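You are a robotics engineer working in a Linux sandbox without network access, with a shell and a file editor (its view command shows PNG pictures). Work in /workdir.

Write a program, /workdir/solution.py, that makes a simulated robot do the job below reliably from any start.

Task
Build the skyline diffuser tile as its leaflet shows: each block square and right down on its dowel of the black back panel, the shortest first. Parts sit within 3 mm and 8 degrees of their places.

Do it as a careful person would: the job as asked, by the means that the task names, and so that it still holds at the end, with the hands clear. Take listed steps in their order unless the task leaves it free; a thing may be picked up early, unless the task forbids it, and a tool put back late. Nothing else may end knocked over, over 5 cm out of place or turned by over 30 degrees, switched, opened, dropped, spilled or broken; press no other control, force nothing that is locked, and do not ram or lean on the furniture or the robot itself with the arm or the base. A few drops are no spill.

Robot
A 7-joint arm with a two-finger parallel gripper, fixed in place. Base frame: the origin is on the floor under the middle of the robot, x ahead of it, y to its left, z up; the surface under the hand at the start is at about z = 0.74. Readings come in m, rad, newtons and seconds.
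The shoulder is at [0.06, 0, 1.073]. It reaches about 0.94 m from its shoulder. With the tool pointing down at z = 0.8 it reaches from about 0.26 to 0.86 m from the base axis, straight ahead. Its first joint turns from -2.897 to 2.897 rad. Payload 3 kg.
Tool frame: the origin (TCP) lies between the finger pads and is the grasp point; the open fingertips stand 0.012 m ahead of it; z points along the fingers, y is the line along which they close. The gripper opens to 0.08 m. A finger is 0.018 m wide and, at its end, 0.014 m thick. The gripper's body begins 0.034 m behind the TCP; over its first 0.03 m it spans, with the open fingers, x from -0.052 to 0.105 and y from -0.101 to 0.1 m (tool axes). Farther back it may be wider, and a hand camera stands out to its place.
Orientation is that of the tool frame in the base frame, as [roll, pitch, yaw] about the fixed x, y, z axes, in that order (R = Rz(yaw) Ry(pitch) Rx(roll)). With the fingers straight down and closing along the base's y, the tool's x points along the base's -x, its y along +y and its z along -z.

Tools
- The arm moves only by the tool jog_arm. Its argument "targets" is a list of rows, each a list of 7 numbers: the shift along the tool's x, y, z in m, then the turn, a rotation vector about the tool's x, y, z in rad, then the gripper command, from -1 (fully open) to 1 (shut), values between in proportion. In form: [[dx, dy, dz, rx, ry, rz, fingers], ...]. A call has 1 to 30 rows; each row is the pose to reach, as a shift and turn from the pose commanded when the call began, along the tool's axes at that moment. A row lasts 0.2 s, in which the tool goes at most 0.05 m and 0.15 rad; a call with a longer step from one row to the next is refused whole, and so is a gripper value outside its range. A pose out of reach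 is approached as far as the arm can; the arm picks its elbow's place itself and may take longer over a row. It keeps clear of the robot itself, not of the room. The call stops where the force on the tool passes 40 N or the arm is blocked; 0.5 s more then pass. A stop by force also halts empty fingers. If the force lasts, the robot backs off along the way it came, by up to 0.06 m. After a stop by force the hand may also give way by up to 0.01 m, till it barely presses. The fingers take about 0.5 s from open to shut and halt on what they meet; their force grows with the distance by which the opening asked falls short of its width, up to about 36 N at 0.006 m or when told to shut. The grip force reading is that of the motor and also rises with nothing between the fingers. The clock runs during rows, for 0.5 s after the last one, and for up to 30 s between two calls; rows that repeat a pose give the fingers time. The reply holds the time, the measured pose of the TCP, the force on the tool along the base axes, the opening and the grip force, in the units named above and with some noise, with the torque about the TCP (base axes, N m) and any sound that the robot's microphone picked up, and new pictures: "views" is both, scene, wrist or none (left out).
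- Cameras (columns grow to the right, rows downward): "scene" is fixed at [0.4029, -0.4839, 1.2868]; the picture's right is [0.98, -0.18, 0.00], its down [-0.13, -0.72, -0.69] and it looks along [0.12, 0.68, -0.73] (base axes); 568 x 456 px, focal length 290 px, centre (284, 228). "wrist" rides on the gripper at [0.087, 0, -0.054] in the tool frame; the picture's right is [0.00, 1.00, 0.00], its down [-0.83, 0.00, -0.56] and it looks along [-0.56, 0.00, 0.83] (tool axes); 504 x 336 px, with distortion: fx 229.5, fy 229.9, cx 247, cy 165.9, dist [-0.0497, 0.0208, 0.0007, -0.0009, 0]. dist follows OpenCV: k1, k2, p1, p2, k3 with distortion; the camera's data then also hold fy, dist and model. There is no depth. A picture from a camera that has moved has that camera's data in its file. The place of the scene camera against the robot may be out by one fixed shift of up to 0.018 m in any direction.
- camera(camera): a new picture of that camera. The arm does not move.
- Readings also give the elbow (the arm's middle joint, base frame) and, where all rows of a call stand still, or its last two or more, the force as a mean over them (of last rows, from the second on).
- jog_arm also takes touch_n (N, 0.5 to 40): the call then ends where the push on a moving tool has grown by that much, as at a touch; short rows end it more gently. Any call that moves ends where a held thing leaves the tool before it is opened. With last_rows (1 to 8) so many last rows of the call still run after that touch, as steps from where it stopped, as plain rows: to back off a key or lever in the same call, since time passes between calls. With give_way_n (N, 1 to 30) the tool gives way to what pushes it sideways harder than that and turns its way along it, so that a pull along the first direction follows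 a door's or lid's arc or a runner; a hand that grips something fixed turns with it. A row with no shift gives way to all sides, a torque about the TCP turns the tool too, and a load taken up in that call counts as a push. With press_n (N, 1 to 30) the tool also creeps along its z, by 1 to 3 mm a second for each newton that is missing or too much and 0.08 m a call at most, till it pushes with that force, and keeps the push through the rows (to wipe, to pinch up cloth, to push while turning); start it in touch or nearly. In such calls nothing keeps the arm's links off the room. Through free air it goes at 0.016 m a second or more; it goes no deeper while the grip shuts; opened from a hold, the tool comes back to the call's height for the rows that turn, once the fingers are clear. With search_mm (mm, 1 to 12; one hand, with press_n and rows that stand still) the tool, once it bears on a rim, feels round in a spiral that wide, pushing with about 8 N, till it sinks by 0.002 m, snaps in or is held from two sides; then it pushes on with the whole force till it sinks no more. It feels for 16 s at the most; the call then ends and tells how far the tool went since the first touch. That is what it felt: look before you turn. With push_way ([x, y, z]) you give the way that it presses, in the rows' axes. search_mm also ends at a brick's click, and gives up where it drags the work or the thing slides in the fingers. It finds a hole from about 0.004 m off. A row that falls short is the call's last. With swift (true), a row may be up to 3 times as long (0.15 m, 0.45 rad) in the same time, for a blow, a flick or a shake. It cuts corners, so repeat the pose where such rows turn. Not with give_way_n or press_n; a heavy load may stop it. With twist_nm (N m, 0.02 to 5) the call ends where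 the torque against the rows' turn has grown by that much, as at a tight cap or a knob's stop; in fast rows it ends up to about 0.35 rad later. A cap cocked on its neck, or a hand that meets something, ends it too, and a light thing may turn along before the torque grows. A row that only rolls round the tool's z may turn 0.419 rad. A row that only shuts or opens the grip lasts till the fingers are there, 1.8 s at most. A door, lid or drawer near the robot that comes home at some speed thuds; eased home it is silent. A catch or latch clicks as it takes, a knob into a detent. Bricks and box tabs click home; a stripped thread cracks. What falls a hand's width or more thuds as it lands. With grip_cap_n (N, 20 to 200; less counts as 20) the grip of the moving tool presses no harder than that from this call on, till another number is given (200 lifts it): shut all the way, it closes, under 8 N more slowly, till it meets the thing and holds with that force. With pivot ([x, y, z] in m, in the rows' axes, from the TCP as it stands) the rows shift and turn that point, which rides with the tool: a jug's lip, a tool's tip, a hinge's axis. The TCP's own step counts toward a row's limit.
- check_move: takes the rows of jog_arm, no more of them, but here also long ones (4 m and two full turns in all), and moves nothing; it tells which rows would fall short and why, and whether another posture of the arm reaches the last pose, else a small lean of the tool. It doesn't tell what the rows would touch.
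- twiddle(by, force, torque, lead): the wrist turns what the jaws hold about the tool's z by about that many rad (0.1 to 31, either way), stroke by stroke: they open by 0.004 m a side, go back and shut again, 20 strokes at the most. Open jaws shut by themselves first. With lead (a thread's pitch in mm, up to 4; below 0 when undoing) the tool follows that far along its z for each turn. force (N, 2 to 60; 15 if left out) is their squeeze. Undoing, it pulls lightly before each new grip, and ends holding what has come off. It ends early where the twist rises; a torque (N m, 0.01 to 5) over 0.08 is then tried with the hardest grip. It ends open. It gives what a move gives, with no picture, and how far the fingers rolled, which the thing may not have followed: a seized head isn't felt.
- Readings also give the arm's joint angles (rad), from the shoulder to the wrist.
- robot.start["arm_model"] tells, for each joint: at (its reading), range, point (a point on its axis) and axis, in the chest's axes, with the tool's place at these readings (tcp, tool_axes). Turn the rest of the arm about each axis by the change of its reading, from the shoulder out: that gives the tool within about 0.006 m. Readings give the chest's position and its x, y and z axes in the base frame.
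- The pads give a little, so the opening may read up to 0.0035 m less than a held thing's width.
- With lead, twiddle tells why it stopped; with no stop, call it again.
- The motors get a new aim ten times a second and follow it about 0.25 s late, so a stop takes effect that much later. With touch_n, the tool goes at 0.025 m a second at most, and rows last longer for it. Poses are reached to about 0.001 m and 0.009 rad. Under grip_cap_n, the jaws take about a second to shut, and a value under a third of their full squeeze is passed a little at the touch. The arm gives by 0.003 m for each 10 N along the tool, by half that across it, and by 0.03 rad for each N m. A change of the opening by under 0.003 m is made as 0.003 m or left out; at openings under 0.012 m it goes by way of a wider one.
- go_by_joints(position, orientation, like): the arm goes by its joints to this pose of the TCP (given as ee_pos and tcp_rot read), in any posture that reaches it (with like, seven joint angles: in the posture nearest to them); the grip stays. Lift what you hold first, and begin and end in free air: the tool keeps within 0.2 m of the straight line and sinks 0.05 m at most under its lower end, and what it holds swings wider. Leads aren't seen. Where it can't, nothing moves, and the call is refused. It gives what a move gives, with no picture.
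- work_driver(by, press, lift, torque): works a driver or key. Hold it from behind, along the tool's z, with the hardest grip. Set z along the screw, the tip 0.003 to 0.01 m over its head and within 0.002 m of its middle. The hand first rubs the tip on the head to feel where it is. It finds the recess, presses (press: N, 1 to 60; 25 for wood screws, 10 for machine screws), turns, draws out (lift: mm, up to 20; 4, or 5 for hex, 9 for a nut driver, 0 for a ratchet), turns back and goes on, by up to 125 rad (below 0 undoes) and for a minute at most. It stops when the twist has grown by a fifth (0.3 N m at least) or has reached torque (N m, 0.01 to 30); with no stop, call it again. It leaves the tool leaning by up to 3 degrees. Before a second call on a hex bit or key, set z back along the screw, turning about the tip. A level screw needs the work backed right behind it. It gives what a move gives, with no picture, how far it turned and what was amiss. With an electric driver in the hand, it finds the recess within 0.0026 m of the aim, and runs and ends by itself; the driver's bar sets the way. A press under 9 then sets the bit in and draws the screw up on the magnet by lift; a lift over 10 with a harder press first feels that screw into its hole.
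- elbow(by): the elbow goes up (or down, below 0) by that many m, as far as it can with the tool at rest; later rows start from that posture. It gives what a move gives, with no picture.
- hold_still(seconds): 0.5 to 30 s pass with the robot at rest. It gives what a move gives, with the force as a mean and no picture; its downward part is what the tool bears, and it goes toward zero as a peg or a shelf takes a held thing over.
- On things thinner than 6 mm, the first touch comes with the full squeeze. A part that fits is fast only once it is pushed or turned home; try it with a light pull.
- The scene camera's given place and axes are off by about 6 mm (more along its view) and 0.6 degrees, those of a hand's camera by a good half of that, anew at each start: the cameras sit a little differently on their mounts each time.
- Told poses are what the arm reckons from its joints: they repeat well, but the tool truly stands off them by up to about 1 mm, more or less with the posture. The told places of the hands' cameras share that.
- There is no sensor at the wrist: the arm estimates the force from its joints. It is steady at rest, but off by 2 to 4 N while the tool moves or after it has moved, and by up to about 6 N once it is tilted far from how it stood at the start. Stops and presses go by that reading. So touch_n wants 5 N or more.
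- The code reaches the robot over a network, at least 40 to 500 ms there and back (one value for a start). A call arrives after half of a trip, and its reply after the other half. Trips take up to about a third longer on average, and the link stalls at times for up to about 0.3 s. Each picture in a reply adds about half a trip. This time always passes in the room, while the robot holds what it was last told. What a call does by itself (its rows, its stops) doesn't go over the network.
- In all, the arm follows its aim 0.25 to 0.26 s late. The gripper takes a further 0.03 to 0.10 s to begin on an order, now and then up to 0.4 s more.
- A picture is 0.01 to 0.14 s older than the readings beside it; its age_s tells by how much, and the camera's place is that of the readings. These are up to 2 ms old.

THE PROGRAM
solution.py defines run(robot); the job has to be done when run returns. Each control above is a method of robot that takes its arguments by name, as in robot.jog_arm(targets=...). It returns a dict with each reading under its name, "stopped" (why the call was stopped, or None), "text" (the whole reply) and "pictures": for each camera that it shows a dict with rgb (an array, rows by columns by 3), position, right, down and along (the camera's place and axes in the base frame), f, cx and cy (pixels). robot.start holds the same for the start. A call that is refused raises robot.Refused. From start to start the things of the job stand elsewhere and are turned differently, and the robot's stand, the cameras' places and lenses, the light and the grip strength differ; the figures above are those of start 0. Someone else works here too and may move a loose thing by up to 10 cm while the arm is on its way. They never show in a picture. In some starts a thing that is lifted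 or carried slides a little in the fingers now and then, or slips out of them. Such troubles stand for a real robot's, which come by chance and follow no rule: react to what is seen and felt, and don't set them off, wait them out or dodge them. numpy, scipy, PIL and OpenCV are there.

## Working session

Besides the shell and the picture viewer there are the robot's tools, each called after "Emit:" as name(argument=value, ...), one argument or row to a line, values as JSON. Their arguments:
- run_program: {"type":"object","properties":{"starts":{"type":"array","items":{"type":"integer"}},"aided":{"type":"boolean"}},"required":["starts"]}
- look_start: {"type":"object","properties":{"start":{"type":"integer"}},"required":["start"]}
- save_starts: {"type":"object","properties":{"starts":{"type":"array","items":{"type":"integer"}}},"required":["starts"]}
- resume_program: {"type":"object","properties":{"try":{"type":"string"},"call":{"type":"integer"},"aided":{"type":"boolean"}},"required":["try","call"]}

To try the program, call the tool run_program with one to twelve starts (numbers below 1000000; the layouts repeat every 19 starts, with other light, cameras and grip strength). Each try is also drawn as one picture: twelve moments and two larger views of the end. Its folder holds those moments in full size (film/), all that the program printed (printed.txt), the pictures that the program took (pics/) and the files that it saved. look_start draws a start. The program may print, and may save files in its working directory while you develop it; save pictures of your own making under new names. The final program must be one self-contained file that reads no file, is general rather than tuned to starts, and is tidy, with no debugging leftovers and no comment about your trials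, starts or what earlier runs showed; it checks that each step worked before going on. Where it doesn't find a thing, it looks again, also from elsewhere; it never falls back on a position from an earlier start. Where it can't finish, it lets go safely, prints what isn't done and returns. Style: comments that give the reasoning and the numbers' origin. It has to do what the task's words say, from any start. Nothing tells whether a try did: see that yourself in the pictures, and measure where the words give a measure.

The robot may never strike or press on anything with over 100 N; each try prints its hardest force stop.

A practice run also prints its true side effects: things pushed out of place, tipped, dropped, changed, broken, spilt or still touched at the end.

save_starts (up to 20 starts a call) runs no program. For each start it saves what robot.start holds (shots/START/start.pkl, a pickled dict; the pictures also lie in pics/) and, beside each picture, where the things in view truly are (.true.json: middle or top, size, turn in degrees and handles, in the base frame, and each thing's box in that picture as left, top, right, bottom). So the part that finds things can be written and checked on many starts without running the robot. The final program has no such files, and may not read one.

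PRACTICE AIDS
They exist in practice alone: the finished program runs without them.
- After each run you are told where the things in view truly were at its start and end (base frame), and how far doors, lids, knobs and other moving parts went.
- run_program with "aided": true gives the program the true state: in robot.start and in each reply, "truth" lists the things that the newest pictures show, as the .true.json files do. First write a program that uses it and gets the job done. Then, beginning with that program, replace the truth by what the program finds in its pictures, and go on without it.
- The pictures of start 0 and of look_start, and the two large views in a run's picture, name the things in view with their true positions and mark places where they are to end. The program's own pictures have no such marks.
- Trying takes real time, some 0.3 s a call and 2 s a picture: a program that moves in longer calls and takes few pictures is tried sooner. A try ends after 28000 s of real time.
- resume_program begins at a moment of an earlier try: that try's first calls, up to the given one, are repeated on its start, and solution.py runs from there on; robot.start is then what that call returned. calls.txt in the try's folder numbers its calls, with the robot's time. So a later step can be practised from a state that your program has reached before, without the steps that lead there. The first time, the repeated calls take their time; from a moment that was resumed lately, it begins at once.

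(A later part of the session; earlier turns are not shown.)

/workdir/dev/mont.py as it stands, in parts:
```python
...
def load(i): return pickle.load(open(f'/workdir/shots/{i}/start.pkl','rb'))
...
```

```bash
cd /workdir/dev; ls; wc -l parts/*; cat parts/10_head.py parts/20_geometry.py parts/30_view.py
```

```text
exp_base.py
geo.py
lib.py
m.py
mont.py
parts
plans.py
t1.py
t2.py
t3.py
t4.py
t5.py
t6.py
t7.py
t8.py
tr.py
wrap.py
x_survey.py
   58 parts/10_head.py
  136 parts/20_geometry.py
  163 parts/30_view.py
  120 parts/40_panel.py
  126 parts/50_blocks.py
  101 parts/60_arm.py
  704 total
"""Builds the skyline diffuser tile.

The program finds the back panel, calibrates the hand camera on it and reads the colour plan
from the leaflet. Then it takes the blocks, shortest first. Each is looked at before the grip,
measured in the hand over its dowel, lowered by feel past its neighbours, pressed down and
checked in a picture. A block that has been moved or dropped is searched for again, and stood
up if it has fallen over.

Lengths are in m, angles in rad, forces in N. Poses are 4 x 4 matrices in the base frame.
"""
import itertools
from functools import cached_property

import cv2
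import numpy as np
from scipy.ndimage import gaussian_filter1d, maximum_filter
from scipy.optimize import linear_sum_assignment
from scipy.spatial.transform import Rotation

# --- The kit: sizes of the parts, measured once. Where they stand is found in every run. ---
TABLE = 0.74                    # the work surface, from the robot's description
SIDE = 0.040                    # every block is 40 mm square
HEIGHTS = {"white": 0.028, "orange": 0.043, "teal": 0.058, "grey": 0.073, "brown": 0.088}
PANEL = np.array([0.101, 0.224, 0.012])     # front to back, left to right, thickness
LABEL = np.array([0.008, 0.060])            # the yellow FRONT label, at the front edge
CLAMP = np.array([0.026, 0.028, 0.026])     # holds each end of the panel; bolt head included
PITCH = 0.041                   # between dowels, which leaves 1 mm between blocks
DOWEL = np.array([0.008, 0.008, 0.014])
SLOTS = list(itertools.product(range(2), range(5)))     # (row from the front, column from the left)

# Colours as (brightness, red over green, blue over green), all logarithms and all relative to
# the wooden table in the same picture, which cancels the light and the camera's colour cast.
# Per colour: a face that looks up, a face that looks sideways, and the spread about them.
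TONES = {
    "white": ((0.35, -0.15, 0.28), (-0.40, -0.02, 0.12), (0.35, 0.07, 0.10)),
    "orange": ((-0.30, 0.45, -0.35), (-1.00, 0.58, -0.65), (0.45, 0.15, 0.35)),
    "teal": ((-0.43, -0.85, 0.35), (-1.00, -0.75, 0.24), (0.50, 0.28, 0.20)),
    "grey": ((-0.22, -0.18, 0.37), (-0.75, -0.09, 0.26), (0.30, 0.07, 0.10)),
    "brown": ((-0.74, 0.13, 0.12), (-1.20, 0.19, -0.03), (0.32, 0.08, 0.15)),
}

# --- The robot, from its description. ---
SHOULDER = np.array([0.06, 0.0, 1.073])
FULLY_OPEN = 0.08
FINGERTIP = 0.012               # ahead of the TCP
CAMERA = np.array([0.087, 0.0, -0.054])     # in the tool frame
CAMERA_SLANT = 0.595            # between the camera's view and the fingers
UP = np.array([0.0, 0.0, 1.0])


class Setback(Exception):
    """A step did not work out; the block is looked for again and taken afresh."""


class GiveUp(Exception):
    """The job cannot be finished."""


# ------------------------------------------------------------------------------ geometry

def pose(position=(0, 0, 0), axes=np.eye(3)):
    matrix = np.eye(4)
    matrix[:3, :3], matrix[:3, 3] = axes, position
    return matrix


def turn(vector):
    return Rotation.from_rotvec(vector).as_matrix()


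def turn_vector(axes):
    return Rotation.from_matrix(axes).as_rotvec()


def apply(matrix, points):
    return np.asarray(points) @ matrix[:3, :3].T + matrix[:3, 3]


def shifted(matrix, shift):
    return pose(matrix[:3, 3] + shift, matrix[:3, :3])


def nudged(matrix, change):
    """The pose shifted by change[:3] and turned about its origin by change[3:], in base axes."""
    return pose(matrix[:3, 3] + change[:3], turn(change[3:6]) @ matrix[:3, :3])


def difference(start, end):
    """The change for which nudged(start, change) is end."""
    return np.r_[end[:3, 3] - start[:3, 3], turn_vector(end[:3, :3] @ start[:3, :3].T)]


def unit(vectors):
    return vectors / (np.linalg.norm(vectors, axis=-1, keepdims=True) + 1e-12)


def wrap(angle, period=2 * np.pi):
    return (angle + period / 2) % period - period / 2


def heading(vector):
    return np.arctan2(vector[1], vector[0])


def lattice(*axes):
    """All combinations of the given values, one to a row."""
    return np.stack(np.meshgrid(*axes, indexing="ij"), -1).reshape(-1, len(axes))


def pointing_down(yaw, lean=0.0):
    """Tool axes: fingers down, the camera looking towards yaw, tipped further down by lean."""
    return turn(yaw * UP) @ turn([0, np.pi + lean, 0])


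class Box:
    """A cuboid with its pose at its middle. A block's z axis runs from its hole to its top."""

    def __init__(self, at, size, colour=None):
        self.at, self.size, self.colour = at, np.asarray(size, float), colour

    @property
    def centre(self):
        return self.at[:3, 3]

    @property
    def axes(self):
        return self.at[:3, :3]

    @property
    def corners(self):
        return apply(self.at, lattice(*[(-0.5, 0.5)] * 3) * self.size)

    @property
    def top(self):
        return self.corners[:, 2].max()

    @property
    def tilt(self):
        return np.arccos(np.clip(self.axes[2, 2], -1, 1))

    def moved_to(self, at):
        return Box(at, self.size, self.colour)

    def distance(self, points):
        """From each point to the surface; below zero inside."""
        excess = np.abs((points - self.centre) @ self.axes) - self.size / 2
        return np.linalg.norm(np.maximum(excess, 0), axis=-1) + np.minimum(excess.max(-1), 0)


def block_at(colour, at):
    return Box(at, (SIDE, SIDE, HEIGHTS[colour]), colour)


class Panel:
    """The back panel: origin in the middle of its top, x to the back, y to the left."""

    def __init__(self, at):
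        self.at = at
        self.yaw = heading(at[:, 0])
        self.top = at[2, 3]

    def point(self, x, y, z=0.0):
        return apply(self.at, [x, y, z])

    def foot(self, slot):
        return self.point((slot[0] - 0.5) * PITCH, (2 - slot[1]) * PITCH)

    def box(self, centre, size):
        return Box(pose(centre, self.at[:3, :3]), size)

    @property
    def board(self):
        return self.box(self.point(0, 0, -PANEL[2] / 2), PANEL)

    @property
    def clamps(self):
        # A clamp stands on the table and overlaps the panel's end by 5 mm.
        y = PANEL[1] / 2 - 0.005 + CLAMP[1] / 2
        return [self.box(self.point(0, side * y, CLAMP[2] / 2 - PANEL[2]), CLAMP) for side in (-1, 1)]

    def dowel(self, slot):
        return self.box(self.foot(slot) + UP * DOWEL[2] / 2, DOWEL)

    def seated(self, slot, colour):
        return block_at(colour, pose(self.foot(slot) + UP * HEIGHTS[colour] / 2, self.at[:3, :3]))


def finger_points(opening, side):
    """Points on a finger in the tool frame: 18 mm wide, 14 mm thick at its end, thicker above."""
    sections = ((FINGERTIP, 0.009, 0.014), (-0.008, 0.0095, 0.019), (-0.034, 0.0105, 0.027))
    return np.array([[x * half_width, side * (opening / 2 + y * thickness), z]
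                     for z, half_width, thickness in sections for x in (-1, 0, 1) for y in (0, 0.5, 1)])


# ------------------------------------------------------------------------------ pictures

def tool_pose(reply):
    return pose(reply["ee_pos"], Rotation.from_euler("xyz", reply["tcp_rot"]).as_matrix())


def sample(image, pixels, outside=0.0):
    """The image's values at an array of (column, row) positions."""
    flat = np.clip(pixels, -9, 9999).reshape(-1, 2).astype(np.float32)
    count = len(flat)
    sheet = np.pad(flat, ((0, 256 - count % 256), (0, 0))).reshape(-1, 256, 2)
    values = cv2.remap(image, sheet, None, cv2.INTER_LINEAR, borderValue=(outside,) * 4)
    return values.reshape(-1, *image.shape[2:])[:count].reshape(pixels.shape[:-1] + image.shape[2:])


def tones(rgb, reference):
    """Brightness and hue relative to a reference colour; the offset tames the grain in shadows."""
    red, green, blue = np.moveaxis(np.log((rgb + 4) / (reference + 4)), -1, 0)
    return np.stack([(red + green + blue) / 3, red - green, blue - green], -1).astype(np.float32)


def likeness(tone, mean, spread):
    """1 for the very colour, a half at two spreads from it, then falling fast."""
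    return 1 / (1 + (np.sum(((tone - mean) / spread) ** 2, -1) / 4) ** 2)


class View:
    """A picture and its camera. The mount is the hand camera's correction, in its own axes."""

    def __init__(self, reply, camera="wrist", mount=np.eye(4)):
        picture = reply["pictures"][camera]
        self.rgb = picture["rgb"].astype(np.float32)
        self.focal = np.array([picture["f"], picture.get("fy", picture["f"])])
        self.middle = np.array([picture["cx"], picture["cy"]])
        self.lens = picture.get("dist", np.zeros(5))
        axes = np.array([picture["right"], picture["down"], picture["along"]]).T
        self.told = pose(picture["position"], Rotation.from_matrix(axes).as_matrix())
        self.mount = mount
        self.tool = tool_pose(reply)
        self.fingers = [apply(self.tool, finger_points(reply["width"], side))
                        for side in (-1, 1) if camera == "wrist"]

    @property
    def at(self):
        return self.told @ self.mount

    @property
    def eye(self):
        return self.at[:3, 3]

    def project(self, points):
        """Pixels of points. Points behind or far beside the camera land outside the picture."""
        local = (points - self.eye) @ self.at[:3, :3]
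        flat = local[..., :2] / np.maximum(local[..., 2:], 1e-4)
        flat = flat * np.minimum(1, 3 / (np.linalg.norm(flat, axis=-1, keepdims=True) + 1e-9))
        x, y = flat[..., 0], flat[..., 1]
        k1, k2, p1, p2, k3 = self.lens
        r2 = x * x + y * y
        gain = 1 + r2 * (k1 + r2 * (k2 + r2 * k3))
        bent = [x * gain + 2 * p1 * x * y + p2 * (r2 + 2 * x * x),
                y * gain + p1 * (r2 + 2 * y * y) + 2 * p2 * x * y]
        return np.stack(bent, -1) * self.focal + self.middle

    def cover(self, bodies, margin):
        """1 where convex bodies, each given by points, cover the picture, widened by margin px."""
        mask = np.zeros(self.rgb.shape[:2], np.uint8)
        for points in bodies:
            if np.all((points - self.eye) @ self.at[:3, 2] > 0.01):
                cv2.fillConvexPoly(mask, cv2.convexHull(np.rint(self.project(points)).astype(np.int32)), 1)
        return cv2.dilate(mask, np.ones((2 * margin + 1,) * 2, np.uint8)).astype(np.float32)

    def clear(self, boxes=(), fingers=True):
        """1 where neither the picture's border, nor the fingers, nor these boxes are in the way."""
        mask = 1 - self.cover([box.corners for box in boxes] + self.fingers * fingers, 4)
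        mask[:4] = mask[-4:] = mask[:, :4] = mask[:, -4:] = 0
        return mask

    @cached_property
    def tone(self):
        smooth = cv2.GaussianBlur(self.rgb, (0, 0), 0.9)
        red, green, blue = np.moveaxis(smooth + 1, -1, 0)
        # The table's light wood is the yellowest large area; orange things have too little green.
        # Only its lit part is taken, so that the hand's shadow does not count.
        yellow = (green - blue) * (abs(green / red - 0.8) < 0.16)
        return tones(smooth, np.median(smooth[yellow >= 0.72 * np.percentile(yellow, 97.5)], axis=0))

    @cached_property
    def wood(self):
        """1 on the bare table, lit or shaded. Shade makes the wood a little redder."""
        light, red, blue = np.moveaxis(self.tone, -1, 0)
        shade = np.minimum(light, 0)
        return ((light > -1.1) & (abs(red + 0.06 * shade) < 0.11) & (abs(blue - 0.1 * shade) < 0.17)
                ).astype(np.float32)

    @cached_property
    def contrast(self):
        """Colours on a logarithmic scale, so that an edge is as strong in shade as in light."""
        return np.log(self.rgb + 20)

    @cached_property
    def slopes(self):
        """The structure tensor (xx, xy, yy) of the colours: edge strength for any direction."""
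        smooth = cv2.GaussianBlur(self.contrast, (0, 0), 0.9)
        dx, dy = (cv2.Sobel(smooth, -1, *order, scale=1 / 8) for order in ((1, 0), (0, 1)))
        return np.stack([(dx * dx).mean(-1), (dx * dy).mean(-1), (dy * dy).mean(-1)], -1)

    def normals(self, points, tangents):
        """Pixels of points on edges, and the direction across each edge in the picture."""
        pixels = self.project(points)
        along = unit(self.project(points + 1e-4 * tangents) - pixels)
        return pixels, along[..., ::-1] * (1, -1)

    def find_edges(self, points, tangents, reach, rise=None):
        """Looks up to reach px across each expected edge for the real one.

        rise, if given, holds per point a direction in space and the colour that grows that way.
        Returns the offsets in px, the edges' strengths, and how far, in px per m, each point's
        image moves across its edge when the point moves.
        """
        pixels, across = self.normals(points, tangents)
        lever = np.stack([np.sum((self.project(points + 1e-4 * axis) - pixels) * across, -1) / 1e-4
                          for axis in np.eye(3)], -1)
        if rise is not None:
            flip = np.sign(np.sum(lever * rise[0], -1, keepdims=True))
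            across, lever = across * flip, lever * flip
        # Profiles in quarter pixels, 2 px longer at both ends for the filter, and 5 px wide.
        steps = np.arange(-reach - 2, reach + 2.1, 0.25)
        line = pixels[:, None] + steps[:, None] * across[:, None]
        along = across[:, None, ::-1] * (1, -1)
        profile = np.mean([sample(self.rgb, line + k * along) for k in range(-2, 3)], axis=0)
        slope = 4 * gaussian_filter1d(profile, 3, axis=1, order=1)
        # The edge is placed on the plain values, where blur is even-handed, and rated as contrast.
        slope = np.linalg.norm(slope, axis=-1) / np.sqrt(3) if rise is None else np.sum(slope * rise[1][:, None], -1)
        rows = np.arange(len(points))
        peak = 8 + np.argmax(slope[:, 8:-8] * (1 - 0.3 * (steps[8:-8] / reach) ** 2), axis=1)
        for _ in range(2):
            peak += np.argmax([slope[rows, peak + k] for k in (-1, 0, 1)], axis=0) - 1
        before, at, after = (slope[rows, peak + k] for k in (-1, 0, 1))
        offset = steps[peak] + 0.25 * np.clip((before - after) / (2 * (before - 2 * at + after) - 1e-9), -1, 1)
        strength = at / (profile[rows, peak].mean(-1) + 20) * ((at >= before) & (at >= after))
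        return offset, strength, lever


def robust_step(rows, offsets, weights, scale, pull, leeway):
    """The change of some parameters that best explains the edges' offsets.

    rows: px per unit of each parameter. Offsets beyond scale px count less and less (Cauchy).
    pull: the change that leads back to what was believed before; leeway: how sure that was.
    """
    rows = rows * leeway
    step = np.zeros(len(leeway))
    for _ in range(8):
        weight = weights / (1 + ((offsets - rows @ step) / scale) ** 2) / scale ** 2
        step = np.linalg.solve(rows.T * weight @ rows + np.eye(len(leeway)),
                               rows.T * weight @ offsets + pull / leeway)
    return step * leeway


def rigid_rows(points, lever, origin):
    """How the edges move in the picture when their body shifts, or turns about origin."""
    return np.c_[lever, np.cross(points - origin, lever)]
```

```bash
cd /workdir/dev; cat parts/40_panel.py parts/50_blocks.py
```

```text
# ------------------------------------------------------------------------------ the panel

def spot_panel(view, near, radius, cell):
    """Candidates (score, x, y, yaw): a dark, colourless rectangle with bare wood on all sides.

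    The picture is laid out flat at the panel's height, in cells of the given size, once for
    each direction of the panel. Front and back are not told apart yet.
    """
    light, red, blue = np.moveaxis(view.tone, -1, 0)
    dark = ((light < -0.4) & (blue > 0.15) & (abs(red + 0.12) < 0.2)).astype(np.float32)
    ticks = np.arange(-radius - 0.14, radius + 0.14, cell)
    grid = lattice(ticks, ticks, [0.0]).reshape(len(ticks), len(ticks), 3)
    centre = np.array([near[0], near[1], TABLE + PANEL[2]])
    flat = sample(np.dstack([dark, view.wood]), view.project(grid + centre))
    depth, length = PANEL[:2]

    def mean_over(image, size, shift=(0, 0)):
        mean = cv2.blur(image, tuple(max(1, round(s / cell)) for s in size[::-1]))
        return np.roll(mean, [-round(s / cell) for s in shift], axis=(0, 1))

    found = []
    for yaw in np.arange(0, np.pi, 10 * cell):      # a step moves the panel's ends by one cell
        turned_grid = grid @ turn(yaw * UP).T
        turned = sample(flat, (turned_grid[..., 1::-1] - ticks[0]) / cell)
        score = mean_over(turned[..., 0], (depth, length)) ** 2
        for side in (-1, 1):    # strips of 16 mm; blocks and clamps may hide a part of each
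            score *= np.sqrt(mean_over(turned[..., 1], (0.016, length), (side * (depth / 2 + 0.01), 0))
                             * mean_over(turned[..., 1], (depth, 0.016), (0, side * (length / 2 + 0.01))) + 1e-4)
        best = np.unravel_index(np.argmax(score), score.shape)
        found.append((score[best], *(turned_grid[best] + centre)[:2], yaw))
    distinct = []
    for candidate in sorted(found, reverse=True):
        if candidate[0] > 0.02 and all(np.hypot(*np.subtract(candidate, other)[1:3]) > 0.1 for other in distinct):
            distinct.append(candidate)
    return distinct


def panel_edges(panel, eye, bare_slots):
    """Points on the panel's outline, label and dowels as seen from eye.

    Returns points, tangents, the side on which each edge is lighter or warmer, that colour,
    and 1 for the dowels' points.
    """
    eye = apply(np.linalg.inv(panel.at), eye)
    x, y = np.eye(3)[:2]
    light, warm = np.full(3, 1 / 3), np.array([1.0, 0.0, -1.0])
    half = PANEL / 2
    front = -half[0]
    marks = []
    for side in (-1, 1):
        # Where the eye sees a side of the board, the outline is that side's lower edge.
        z = -PANEL[2] * (side * eye[0] > half[0])
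        marks += [((side * half[0], along, z), y, side * x, light, 0)
                  for along in np.linspace(-0.95, 0.95, 30) * half[1]
                  if side > 0 or z < 0 or abs(along) > LABEL[1] / 2 + 0.005]
        z = -PANEL[2] * (side * eye[1] > half[1])
        marks += [((along, side * half[1], z), x, side * y, light, 0)
                  for along in np.linspace(-0.9, 0.9, 18) * half[0]]
        marks += [((front + LABEL[0] / 2, side * LABEL[1] / 2, 0), x, -side * y, light, 0)]
    marks += [((front + LABEL[0], along, 0), y, -x, light, 0) for along in np.linspace(-0.45, 0.45, 10) * LABEL[1]]
    for slot in bare_slots:
        foot = apply(np.linalg.inv(panel.at), panel.foot(slot))
        away = unit((foot - eye) * (1, 1, 0))
        aside = np.cross(UP, away)
        marks += [(foot + side * aside * DOWEL[0] / 2 + UP * z, away, -side * aside, warm, 1)
                  for side in (-1, 1) for z in (0.003, 0.008)]
    points, tangents, lighter, colours, on_dowel = (np.array(column, float) for column in zip(*marks))
    axes = panel.at[:3, :3]
    return apply(panel.at, points), tangents @ axes.T, lighter @ axes.T, colours, on_dowel


def fit_panel(views, panel, leeway, mount_leeway, reaches, in_front=(), bare_slots=SLOTS):
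    """Fits the panel's pose, and with it the camera's mount, to the panel's edges in the views.

    The panel stands still while the hand turns and tips over it, so whatever makes it seem to
    move is the mount's error. The views get the new mount. Returns the panel and the share of
    the expected edge points that were found within a pixel.
    """
    believed, first_mount = panel.at, views[0].mount
    # The last two parameters: by how many px glare widens light areas and the dowels.
    leeway = np.r_[leeway, mount_leeway, 0.3, 0.6] + 1e-9
    glare = np.zeros(2)
    for reach in reaches:
        rows, offsets, weights = [], [], []
        for view in views:
            points, tangents, lighter, colours, on_dowel = panel_edges(panel, view.eye, bare_slots)
            offset, strength, lever = view.find_edges(points, tangents, reach, (lighter, colours))
            shown = sample(view.clear(panel.clamps + list(in_front)), view.project(points)) > 0.99
            camera = -rigid_rows(points, lever, view.eye) @ np.kron(np.eye(2), view.at[:3, :3])
            kind = np.c_[1 - on_dowel, on_dowel]
            rows.append(np.c_[rigid_rows(points, lever, panel.at[:3, 3]), camera, kind][shown])
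            offsets.append((offset - kind @ glare)[shown])
            weights.append(((strength > 0.05) * (1 - 0.7 * on_dowel))[shown])   # dowels are shaded unevenly
        rows, offsets, weights = (np.concatenate(part) for part in (rows, offsets, weights))
        pull = np.r_[difference(panel.at, believed), difference(views[0].mount, first_mount), -glare]
        step = robust_step(rows, offsets, weights, reach / 4, pull, leeway)
        panel, glare = Panel(nudged(panel.at, step[:6])), glare + step[12:]
        mount = views[0].mount @ pose(step[6:9], turn(step[9:12]))
        for view in views:
            view.mount = mount
    found = (weights > 0) & (abs(offsets - rows @ step) < 1)
    return panel, found.sum() / max(len(found), 20)


def recognise_panel(view, near):
    """The panel in a view from above, its front told by the yellow label; None if not there."""
    for _, x, y, yaw in spot_panel(view, near, 0.12, 0.002)[:1]:
        rough = Panel(pose((x, y, TABLE + PANEL[2]), turn(yaw * UP)))
        panel, _ = fit_panel([view], rough, [0.01, 0.01, 0.005, 0, 0, 0.05], np.zeros(6), (5, 3, 2))
        yellow = [-sample(view.tone, view.project(apply(panel.at, lattice(
            [side * (PANEL[0] - LABEL[0]) / 2], np.linspace(-0.4, 0.4, 9) * LABEL[1], [0]))))[:, 2].mean()
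            for side in (-1, 1)]
        if yellow[1] > yellow[0]:
            panel = Panel(panel.at @ pose(axes=turn(np.pi * UP)))
        panel, share = fit_panel([view], panel, [0.01, 0.01, 0.005, 0, 0, 0.05], np.zeros(6), (3, 2))
        if share > 0.5 and abs(yellow[1] - yellow[0]) > 0.25:
            return panel
    return None


# ------------------------------------------------------------------------------ the blocks

FACE_NORMALS = np.r_[np.eye(3), -np.eye(3)]
EDGE_FACES = np.array([pair for pair in itertools.combinations(range(6), 2) if pair[1] - pair[0] != 3])


def edge_points(size, count):
    """count points on each of a box's twelve edges, their tangents, and the two faces of each."""
    first, second = FACE_NORMALS[EDGE_FACES.T]
    tangents = np.cross(first, second)
    points = (first + second)[:, None] + np.linspace(-0.75, 0.75, count)[:, None] * tangents[:, None]
    return points.reshape(-1, 3) * size / 2, np.repeat(tangents, count, 0), np.repeat(EDGE_FACES, count, 0)


def facing(eyes, size):
    """How squarely each of a box's six faces looks at eyes given in the box's own frame."""
    return np.sum(unit(eyes[..., None, :] - FACE_NORMALS * size / 2) * FACE_NORMALS, -1)


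def rate_poses(views, masks, colour, poses):
    """How well a block at each pose explains the views (0 to 1), and how much of it they show.

    A block is there if the pictures have edges along its visible edges and its colour on its
    visible faces. masks: per view, 1 where nothing is in the way.
    """
    size = np.array([SIDE, SIDE, HEIGHTS[colour]])
    centres, axes = poses[:, None, :3, 3], np.swapaxes(poses[:, :3, :3], 1, 2)
    points, tangents, faces = edge_points(size, 4)
    points, tangents = points @ axes + centres, tangents @ axes
    patch = lattice((-0.55, 0.55), (-0.55, 0.55), (0,))
    spots = np.concatenate([n + np.roll(patch, k % 3 + 1, axis=1) for k, n in enumerate(FACE_NORMALS)])
    spots = (spots * size / 2) @ axes + centres
    on_top, on_side, spread = np.array(TONES[colour])
    upward = np.clip(np.repeat(FACE_NORMALS, 4, 0) @ axes, 0, 1)[..., 2:]
    expected = on_side + (on_top - on_side) * upward
    total = shown = 0
    for view, mask in zip(views, masks):
        square = facing(np.einsum("nij,nj->ni", axes, view.eye - centres[:, 0]), size)
        pixels, across = view.normals(points, tangents)
        visible = square[:, faces].max(-1) > 0
        weight = visible * sample(mask, pixels)
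        x, y = across[..., 0], across[..., 1]
        slope = np.sum(sample(view.slopes, pixels) * np.stack([x * x, 2 * x * y, y * y], -1), -1)
        # Wood grain and soft shadows change by about 0.02 a pixel, a block's edges by 0.1 or more.
        edges = np.sum(weight * slope / (slope + 0.045 ** 2), 1) / (weight.sum(1) + 1e-6)
        pixels = view.project(spots)
        area = np.repeat(np.maximum(square, 0), 4, 1) * sample(mask, pixels)
        paint = np.sum(area * likeness(sample(view.tone, pixels), expected, spread), 1) / (area.sum(1) + 1e-6)
        share = (weight.sum(1) / visible.sum(1).clip(1)) ** 2
        total, shown = total + share * edges * paint, shown + share
    return total / np.maximum(shown, 0.5), shown


def rate_block(views, masks, block):
    score, shown = rate_poses(views, masks, block.colour, block.at[None])
    return score[0], shown[0]


def best_pose(views, masks, colour, poses):
    return block_at(colour, poses[np.argmax(rate_poses(views, masks, colour, poses)[0])])


def variations(at, shifts, turns):
    """The pose under every combination of the shifts and the turns, both in base axes."""
    poses = np.tile(at, (len(shifts), len(turns), 1, 1))
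    poses[:, :, :3, :3] = turn(turns) @ at[:3, :3]
    poses[:, :, :3, 3] += shifts[:, None]
    return poses.reshape(-1, 4, 4)


def fit_block(views, masks, block, leeway, reaches=(3, 2, 1.5), believed=None, frame=np.eye(3)):
    """Moves the block until its edges lie on those in the views, to a fraction of a pixel.

    leeway: how far it may lie from the believed pose, in shifts and turns along frame's axes.
    Returns the block and the share of its visible edge points that were found.
    """
    believed = block.at if believed is None else believed
    basis = np.kron(np.eye(2), frame)
    local, directions, faces = edge_points(block.size, 9)
    for reach in reaches:
        points, tangents = apply(block.at, local), directions @ block.axes.T
        rows, offsets, weights = [], [], []
        for view, mask in zip(views, masks):
            square = facing((view.eye - block.centre) @ block.axes, block.size)[faces]
            # The two edges of a face seen under 4 px wide blur into one another.
            narrow = 4 * np.linalg.norm(view.eye - block.centre) / (view.focal[0] * SIDE)
            usable = (square.max(-1) > 0) & ~np.any((square > 0) & (square < narrow), -1)
            usable &= sample(mask, view.project(points)) > 0.99
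            offset, strength, lever = view.find_edges(points, tangents, reach)
            rows.append(rigid_rows(points, lever, block.centre)[usable] @ basis)
            offsets.append(offset[usable])
            weights.append(np.clip(strength / 0.04 - 0.5, 0, 1)[usable])
        rows, offsets, weights = (np.concatenate(part) for part in (rows, offsets, weights))
        step = robust_step(rows, offsets, weights, reach / 4, difference(block.at, believed) @ basis,
                           np.asarray(leeway) + 1e-9)
        block = block.moved_to(nudged(block.at, basis @ step))
    found = (weights > 0) & (abs(offsets - rows @ step) < 1)
    return block, found.sum() / max(len(found), 20)


def colour_spots(views, masks, colour, height, grid, cell):
    """Places on a level grid where a patch of the colour, a block's top in size, lies at height."""
    on_top, _, spread = np.array(TONES[colour])
    points = grid + UP * height
    votes = shown = 0
    for view, mask in zip(views, masks):
        pixels = view.project(points)
        votes = votes + sample(likeness(view.tone, on_top, spread).astype(np.float32) * mask, pixels)
        shown = shown + sample(mask, pixels)
    agreed = (votes / np.maximum(shown, 1)).astype(np.float32)
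    # Less the surroundings, so that wide areas of paper or floor do not count.
    score = cv2.blur(agreed, (round(0.024 / cell),) * 2) - cv2.blur(agreed, (round(0.09 / cell),) * 2)
    peaks = np.argwhere((score == maximum_filter(score, round(0.04 / cell))) & (score > 0.15))
    return [points[tuple(peak)] for peak in sorted(peaks, key=lambda peak: -score[tuple(peak)])[:8]]


def resting_block(views, masks, colour, top_centre, lying):
    """The best block that stands, or lies on its side, with its top face about there."""
    height = SIDE if lying else HEIGHTS[colour]
    at = pose(top_centre - UP * height / 2, turn([0, np.pi / 2 * lying, 0]))
    ticks = np.arange(-3, 4) * (0.005 if lying else 0.003)
    yaws = np.radians(np.arange(0, 180 if lying else 90, 7.5))
    block = best_pose(views, masks, colour, variations(at, lattice(ticks, ticks, [0]), lattice([0], [0], yaws)))
    return fit_block(views, masks, block, [0.005, 0.005, 0.001, 0, 0, 0.1])
```

```bash
cd /workdir/dev; cat parts/60_arm.py x_survey.py wrap.py lib.py t7.py m.py
```

```text
# ------------------------------------------------------------------------------ the arm

def azimuth(position):
    return heading(position - SHOULDER)


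def twist(at):
    """The hand's yaw against the arm's direction, counted as the last joint can turn it.

    That joint's range lets the hand turn from about -120 to +210 degrees.
    """
    yaw = heading(at[:3, 1]) - np.pi / 2
    return wrap(yaw - azimuth(at[:3, 3]) - np.pi / 4) + np.pi / 4


def way(start, end, step, angle):
    """Poses along a straight line, at most step and angle apart, starting and ending gently."""
    yaws = [twist(at) + azimuth(at[:3, 3]) for at in (start, end)]
    leans = [turn(-yaw * UP) @ at[:3, :3] for yaw, at in zip(yaws, (start, end))]
    shift, spin = end[:3, 3] - start[:3, 3], yaws[1] - yaws[0]
    tip = turn_vector(leans[1] @ leans[0].T)
    # The eased pace peaks at 1.5 times its mean.
    count = int(1.5 * max(np.linalg.norm(shift) / step, (abs(spin) + np.linalg.norm(tip)) / angle)) + 1
    shares = [s * s * (3 - 2 * s) for s in np.arange(1, count + 1) / count]
    return [pose(start[:3, 3] + s * shift, turn((yaws[0] + s * spin) * UP) @ turn(s * tip) @ leans[0])
            for s in shares]


class Arm:
    """Moves the tool to poses in the base frame, and notices when a held block is lost."""

    def __init__(self, robot):
        self.robot = robot
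        self.reply = robot.start
        self.aim = self.tool        # rows count from the commanded pose, so that is kept track of
        self.opening = FULLY_OPEN
        self.holding = False
        self.mount = np.eye(4)

    @property
    def tool(self):
        return tool_pose(self.reply)

    @property
    def force(self):
        return np.array(self.reply.get("mean force", self.reply["ft_force"]))

    def rows(self, poses):
        steps = [np.linalg.inv(self.aim) @ at for at in poses]
        fingers = 1 - 2 * self.opening / FULLY_OPEN
        return [np.r_[step[:3, 3], turn_vector(step[:3, :3]), fingers].tolist() for step in steps]

    def jog(self, poses, **options):
        """Runs through the poses. Returns False if the move was stopped on the way."""
        for first in range(0, len(poses), 20):      # 20 rows stay under half a turn
            part = poses[first:first + 20]
            self.reply = self.robot.jog_arm(targets=self.rows(part), **options)
            self.aim = self.tool if self.reply["stopped"] else part[-1]
            if self.holding and self.reply["width"] < 0.02:
                self.holding = False
                raise Setback("the block slipped out of the fingers")
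            if self.reply["stopped"]:
                return False
        return True

    def go(self, target):
        """A move through free air; two rows at rest let the arm catch up with its aim."""
        if not self.jog(way(self.aim, target, 0.045, 0.14) + [target] * 2):
            raise Setback("a move was stopped: " + self.reply["stopped"])
        # Joint friction leaves the tool a little off its aim, any way round. Leaning towards the
        # readings evens that out and keeps the reckoned aim from drifting.
        self.aim = nudged(self.aim, 0.4 * difference(self.aim, self.tool))

    def shift(self, by):
        """A short step from the present aim, so that earlier corrections are kept."""
        return self.jog(way(self.aim, shifted(self.aim, by), 0.02, 0.1) + [shifted(self.aim, by)] * 2)

    def feel(self, by, force):
        """A slow, straight move that ends at a touch. Returns True if nothing was touched."""
        count = int(np.linalg.norm(by) / 0.04) + 1
        poses = [shifted(self.aim, by * (k + 1) / count) for k in range(count)]
        return self.jog(poses + poses[-1:], touch_n=force)

    def set_fingers(self, opening):
        self.opening, self.holding = opening, False
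        self.jog([self.aim] * 3)

    def can_reach(self, targets):
        """Whether the arm can go through these poses, one after the other, from where it is."""
        legs = zip([self.aim] + targets, targets)
        poses = [at for start, end in legs for at in way(start, end, 1.0, 1.5)]
        try:
            return "would fall short" not in self.robot.check_move(targets=self.rows(poses))["text"]
        except self.robot.Refused:      # more turning in all than can be checked
            return False

    def look(self):
        picture = self.robot.camera(camera="wrist")
        return View({**self.reply, **picture}, mount=self.mount)


def run(robot):
    arm = Arm(robot)
    spots = sorted(spot_panel(View(robot.start, "scene"), (0.4, 0), 0.7, 0.005)[:2] + spot_panel(View(robot.start), (0.4, 0), 0.7, 0.005)[:2], reverse=True)
    _, x, y, _ = spots[0]
    near = np.array([x, y, 0]); yaw = azimuth(near)
    arm.go(shifted(arm.aim, UP * max(0, 1.05 - arm.aim[2, 3])))
    arm.go(pose(near + [0, 0, 1.03] - 0.03 * turn(yaw * UP)[:, 0], pointing_down(yaw, 0.35)))
    views = [arm.look()]
    panel = recognise_panel(views[0], near)
    print('rough', panel.at[:3, 3], panel.yaw)
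    def station(x, y, z, yaw, lean):
        arm.go(pose(panel.point(x, y, z), pointing_down(panel.yaw + yaw, lean)))
        views.append(arm.look())
    station(-0.06, 0.11, 0.38, 0, 0.33)
    station(-0.06, -0.18, 0.38, 0, 0.33)
    station(0.06, -0.10, 0.24, 0, -0.1)
    station(0, 0.04, 0.14, -np.pi / 2, 0.0)
    station(-0.07, 0, 0.14, 0, -0.3)
    station(0, 0, 0.14, 0, 0.3)
    station(0, -0.04, 0.14, np.pi / 2, 0.0)
    panel, share = fit_panel(views, panel, [0.01, 0.01, 0.003, 0, 0, 0.03], [0.005] * 3 + [0.01] * 3, (8, 5, 3, 2, 1.5))
    print('panel', panel.at[:3, 3].round(4), round(panel.yaw, 4), share, (difference(np.eye(4), views[0].mount) * 1000).round(1))


_run = run
def run(robot):
    import pickle, traceback
    log = []
    def keep(name, kw, r):
        q = {k: v for k, v in r.items() if k not in ('scene', 'wrist')}
        q['pictures'] = {c: {a: b for a, b in p.items() if a != 'rgb'} for c, p in r.get('pictures', {}).items()}
        log.append((name, kw, q))
    class Proxy:
        Refused = robot.Refused
        start = robot.start
        def __getattr__(self, name):
            def call(**kw):
                r = getattr(robot, name)(**kw)
                keep(name, kw, r)
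                return r
            return call
    keep('start', {}, robot.start)
    try:
        _run(Proxy())
    except Exception:
        traceback.print_exc(file=__import__('sys').stdout)
    pickle.dump(log, open('log.pkl', 'wb'))
    print('\n' * 3000)
import glob,pickle,os,sys,json
for f in sorted(glob.glob('/workdir/dev/parts/*.py')):
    exec(compile(open(f).read(),f,'exec'))
def shot(i): return pickle.load(open(f'/workdir/shots/{i}/start.pkl','rb'))
def load_run(d):
    """list of (name, kwargs, reply) with rgb attached"""
    L=pickle.load(open(d+'/log.pkl','rb'))
    files={c:sorted(glob.glob(d+f'/pics/*_{c}.png')) for c in('wrist','scene')}; n={'wrist':0,'scene':0}
    for name,kw,r in L:
        for c,p in r.get('pictures',{}).items():
            p['file']=files[c][n[c]]; p['rgb']=cv2.imread(files[c][n[c]])[...,::-1]; n[c]+=1
    return L
from lib import *
import time
def prep(d):
    L=load_run(d); views=[]; last=None; T={}
    for name,kw,r in L:
        if name=='jog_arm': last=r
        if name=='camera': views.append(View({**last,**r}))
        for t in r.get('truth',[]): T[(t['name'],tuple(t['centre']))]=t
    views=views[:8]
    b=spot_panel(views[0],(0.45,0.2),0.5,0.005)[0]
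    panel=recognise_panel(views[0],b[1:3])
    panel,share=fit_panel(views, panel, [0.01, 0.01, 0.003, 0, 0, 0.03], [0.005] * 3 + [0.01] * 3, (8, 5, 3, 2, 1.5))
    return views,panel,list(T.values())
if __name__=='__main__':
  ext=[]
  for d in sorted(glob.glob('/workdir/runs/00[67]_*')):
    views,panel,T=prep(d); t0=time.time()
    V=views[:3]; M=[v.clear() for v in V]; cell=0.003
    xs,ys=np.arange(-.36,.30,cell),np.arange(-.52,.40,cell)
    grid=apply(panel.at,lattice(xs,ys,[-PANEL[2]])).reshape(len(xs),len(ys),3)
    good=[];bad=[];errs=[]
    for c in HEIGHTS:
        tt=[t for t in T if t['name'].startswith(c+' diff')]
        ext+=[apply(np.linalg.inv(panel.at),t['centre'])[:2] for t in tt]
        for p in colour_spots(V,M,c,HEIGHTS[c],grid,cell):
            b,share=resting_block(V,M,c,p,False); sc,sh=rate_block(V,M,b)
            t=min(tt,key=lambda t:np.linalg.norm(b.centre-t['centre'])); e=b.centre-t['centre']
            if np.linalg.norm(e)<0.006: good.append((round(sc,2),round(share,2),c)); errs.append(np.r_[e*1000,np.degrees(wrap(heading(b.axes[:,0])-np.radians(t['yaw']),np.pi/2))])
            else: bad.append((round(sc,2),round(share,2),c))
    f=lambda l:' '.join('%.2f/%.2f%s'%(a,b,c[:2]) for a,b,c in l)
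    print(d[-7:],len(good),'good',f(sorted(good)[:3]),'| bad',len(bad),f(sorted(bad)[::-1][:3]),'| err',np.abs(errs).max(0).round(1),'%.1fs'%(time.time()-t0))
  print(np.min(ext,0),np.max(ext,0))
import cv2,sys,numpy as np
# usage: m.py out cols scale files...
out,cols,sc=sys.argv[1],int(sys.argv[2]),float(sys.argv[3])
ims=[]
for f in sys.argv[4:]:
    im=cv2.resize(cv2.imread(f),None,fx=sc,fy=sc,interpolation=cv2.INTER_CUBIC if sc>1 else cv2.INTER_AREA)
    cv2.putText(im,f.split('/')[-1][:-4],(5,18),0,0.55,(0,255,255),2); ims.append(im)
H=max(i.shape[0] for i in ims);W=max(i.shape[1] for i in ims)
ims=[cv2.copyMakeBorder(i,0,H-i.shape[0],0,W-i.shape[1],0) for i in ims]
while len(ims)%cols: ims.append(np.zeros_like(ims[0]))
cv2.imwrite(out,np.vstack([np.hstack(ims[k:k+cols]) for k in range(0,len(ims),cols)]))
```

View /workdir/start0/pics/000_scene.png

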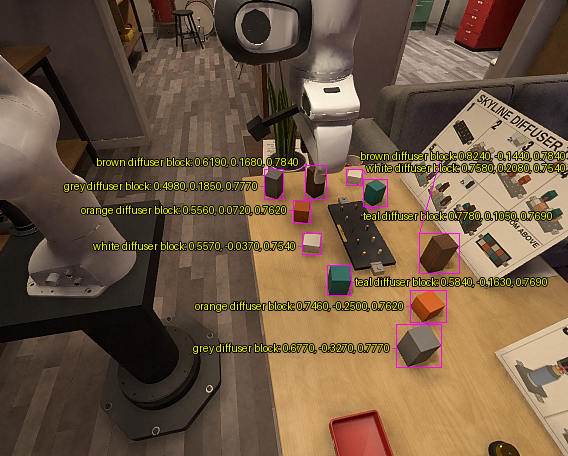

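```bash
cd /workdir; ls runs runs/007_start9 runs/007_start9/pics; python3 dev/m.py /tmp/a.png 3 1 runs/007_start9/pics/*wrist.png; python3 -c "
import json
for t in json.load(open('shots/9/pics/000_scene.true.json')) if isinstance(json.load(open('shots/9/pics/000_scene.true.json')),list) else [json.load(open('shots/9/pics/000_scene.true.json'))]: print(t)
" | cut -c1-1500 | head -40
```

```text
runs:
002_start0
003_start0
004_start0
006_start7
007_start1
007_start12
007_start15
007_start17
007_start18
007_start19
007_start2
007_start3
007_start4
007_start9

runs/007_start9:
calls.txt
film
film.png
log.pkl
pics
printed.txt
solution.py

runs/007_start9/pics:
000_scene.json
000_scene.png
000_wrist.json
000_wrist.png
004_wrist.json
004_wrist.png
006_wrist.json
006_wrist.png
009_wrist.json
009_wrist.png
011_wrist.json
011_wrist.png
014_wrist.json
014_wrist.png
018_wrist.json
018_wrist.png
020_wrist.json
020_wrist.png
024_wrist.json
024_wrist.png
{'time_s': 0.0, 'things': [{'name': 'white diffuser block', 'centre': [0.242, 0.727, 0.754], 'size': [0.04, 0.04, 0.028], 'yaw': 57.0, 'tilt': 0, 'foot_top_z': [0.74, 0.768], 'box': [247, 369, 268, 394]}, {'name': 'white diffuser block', 'centre': [0.315, 0.441, 0.754], 'size': [0.04, 0.04, 0.028], 'yaw': -40.0, 'tilt': 0, 'foot_top_z': [0.74, 0.768], 'box': [283, 268, 298, 285]}, {'name': 'orange diffuser block', 'centre': [0.536, 0.313, 0.762], 'size': [0.04, 0.04, 0.043], 'yaw': 46.0, 'tilt': 0, 'foot_top_z': [0.74, 0.783], 'box': [252, 209, 265, 226]}, {'name': 'orange diffuser block', 'centre': [0.26, 0.404, 0.762], 'size': [0.04, 0.04, 0.043], 'yaw': 132.0, 'tilt': 0, 'foot_top_z': [0.74, 0.783], 'box': [303, 267, 319, 284]}, {'name': 'teal diffuser block', 'centre': [0.327, 0.767, 0.769], 'size': [0.04, 0.04, 0.058], 'yaw': -59.0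, 'tilt': 0, 'foot_top_z': [0.74, 0.798], 'box': [210, 366, 233, 387]}, {'name': 'teal diffuser block', 'centre': [0.322, 0.356, 0.769], 'size': [0.04, 0.04, 0.058], 'yaw': -35.0, 'tilt': 0, 'foot_top_z': [0.74, 0.798], 'box': [294, 244, 310, 264]}, {'name': 'grey diffuser block', 'centre': [0.579, 0.246, 0.777], 'size': [0.04, 0.04, 0.073], 'yaw': -117.0, 'tilt': 0, 'foot_top_z': [0.74, 0.813], 'box': [251, 187, 266, 209]}, {'name': 'grey diffuser block', 'centre': [0.175, 0.567, 0.777], 'size': [0.04, 0.04, 0.073], 'yaw': -71.0, 'tilt': 0, 'foot_top_z': [0.74, 0.813], 'box': [301, 328, 320, 348]}, {'name': 'brown diffuser block', 'centre': [0
```

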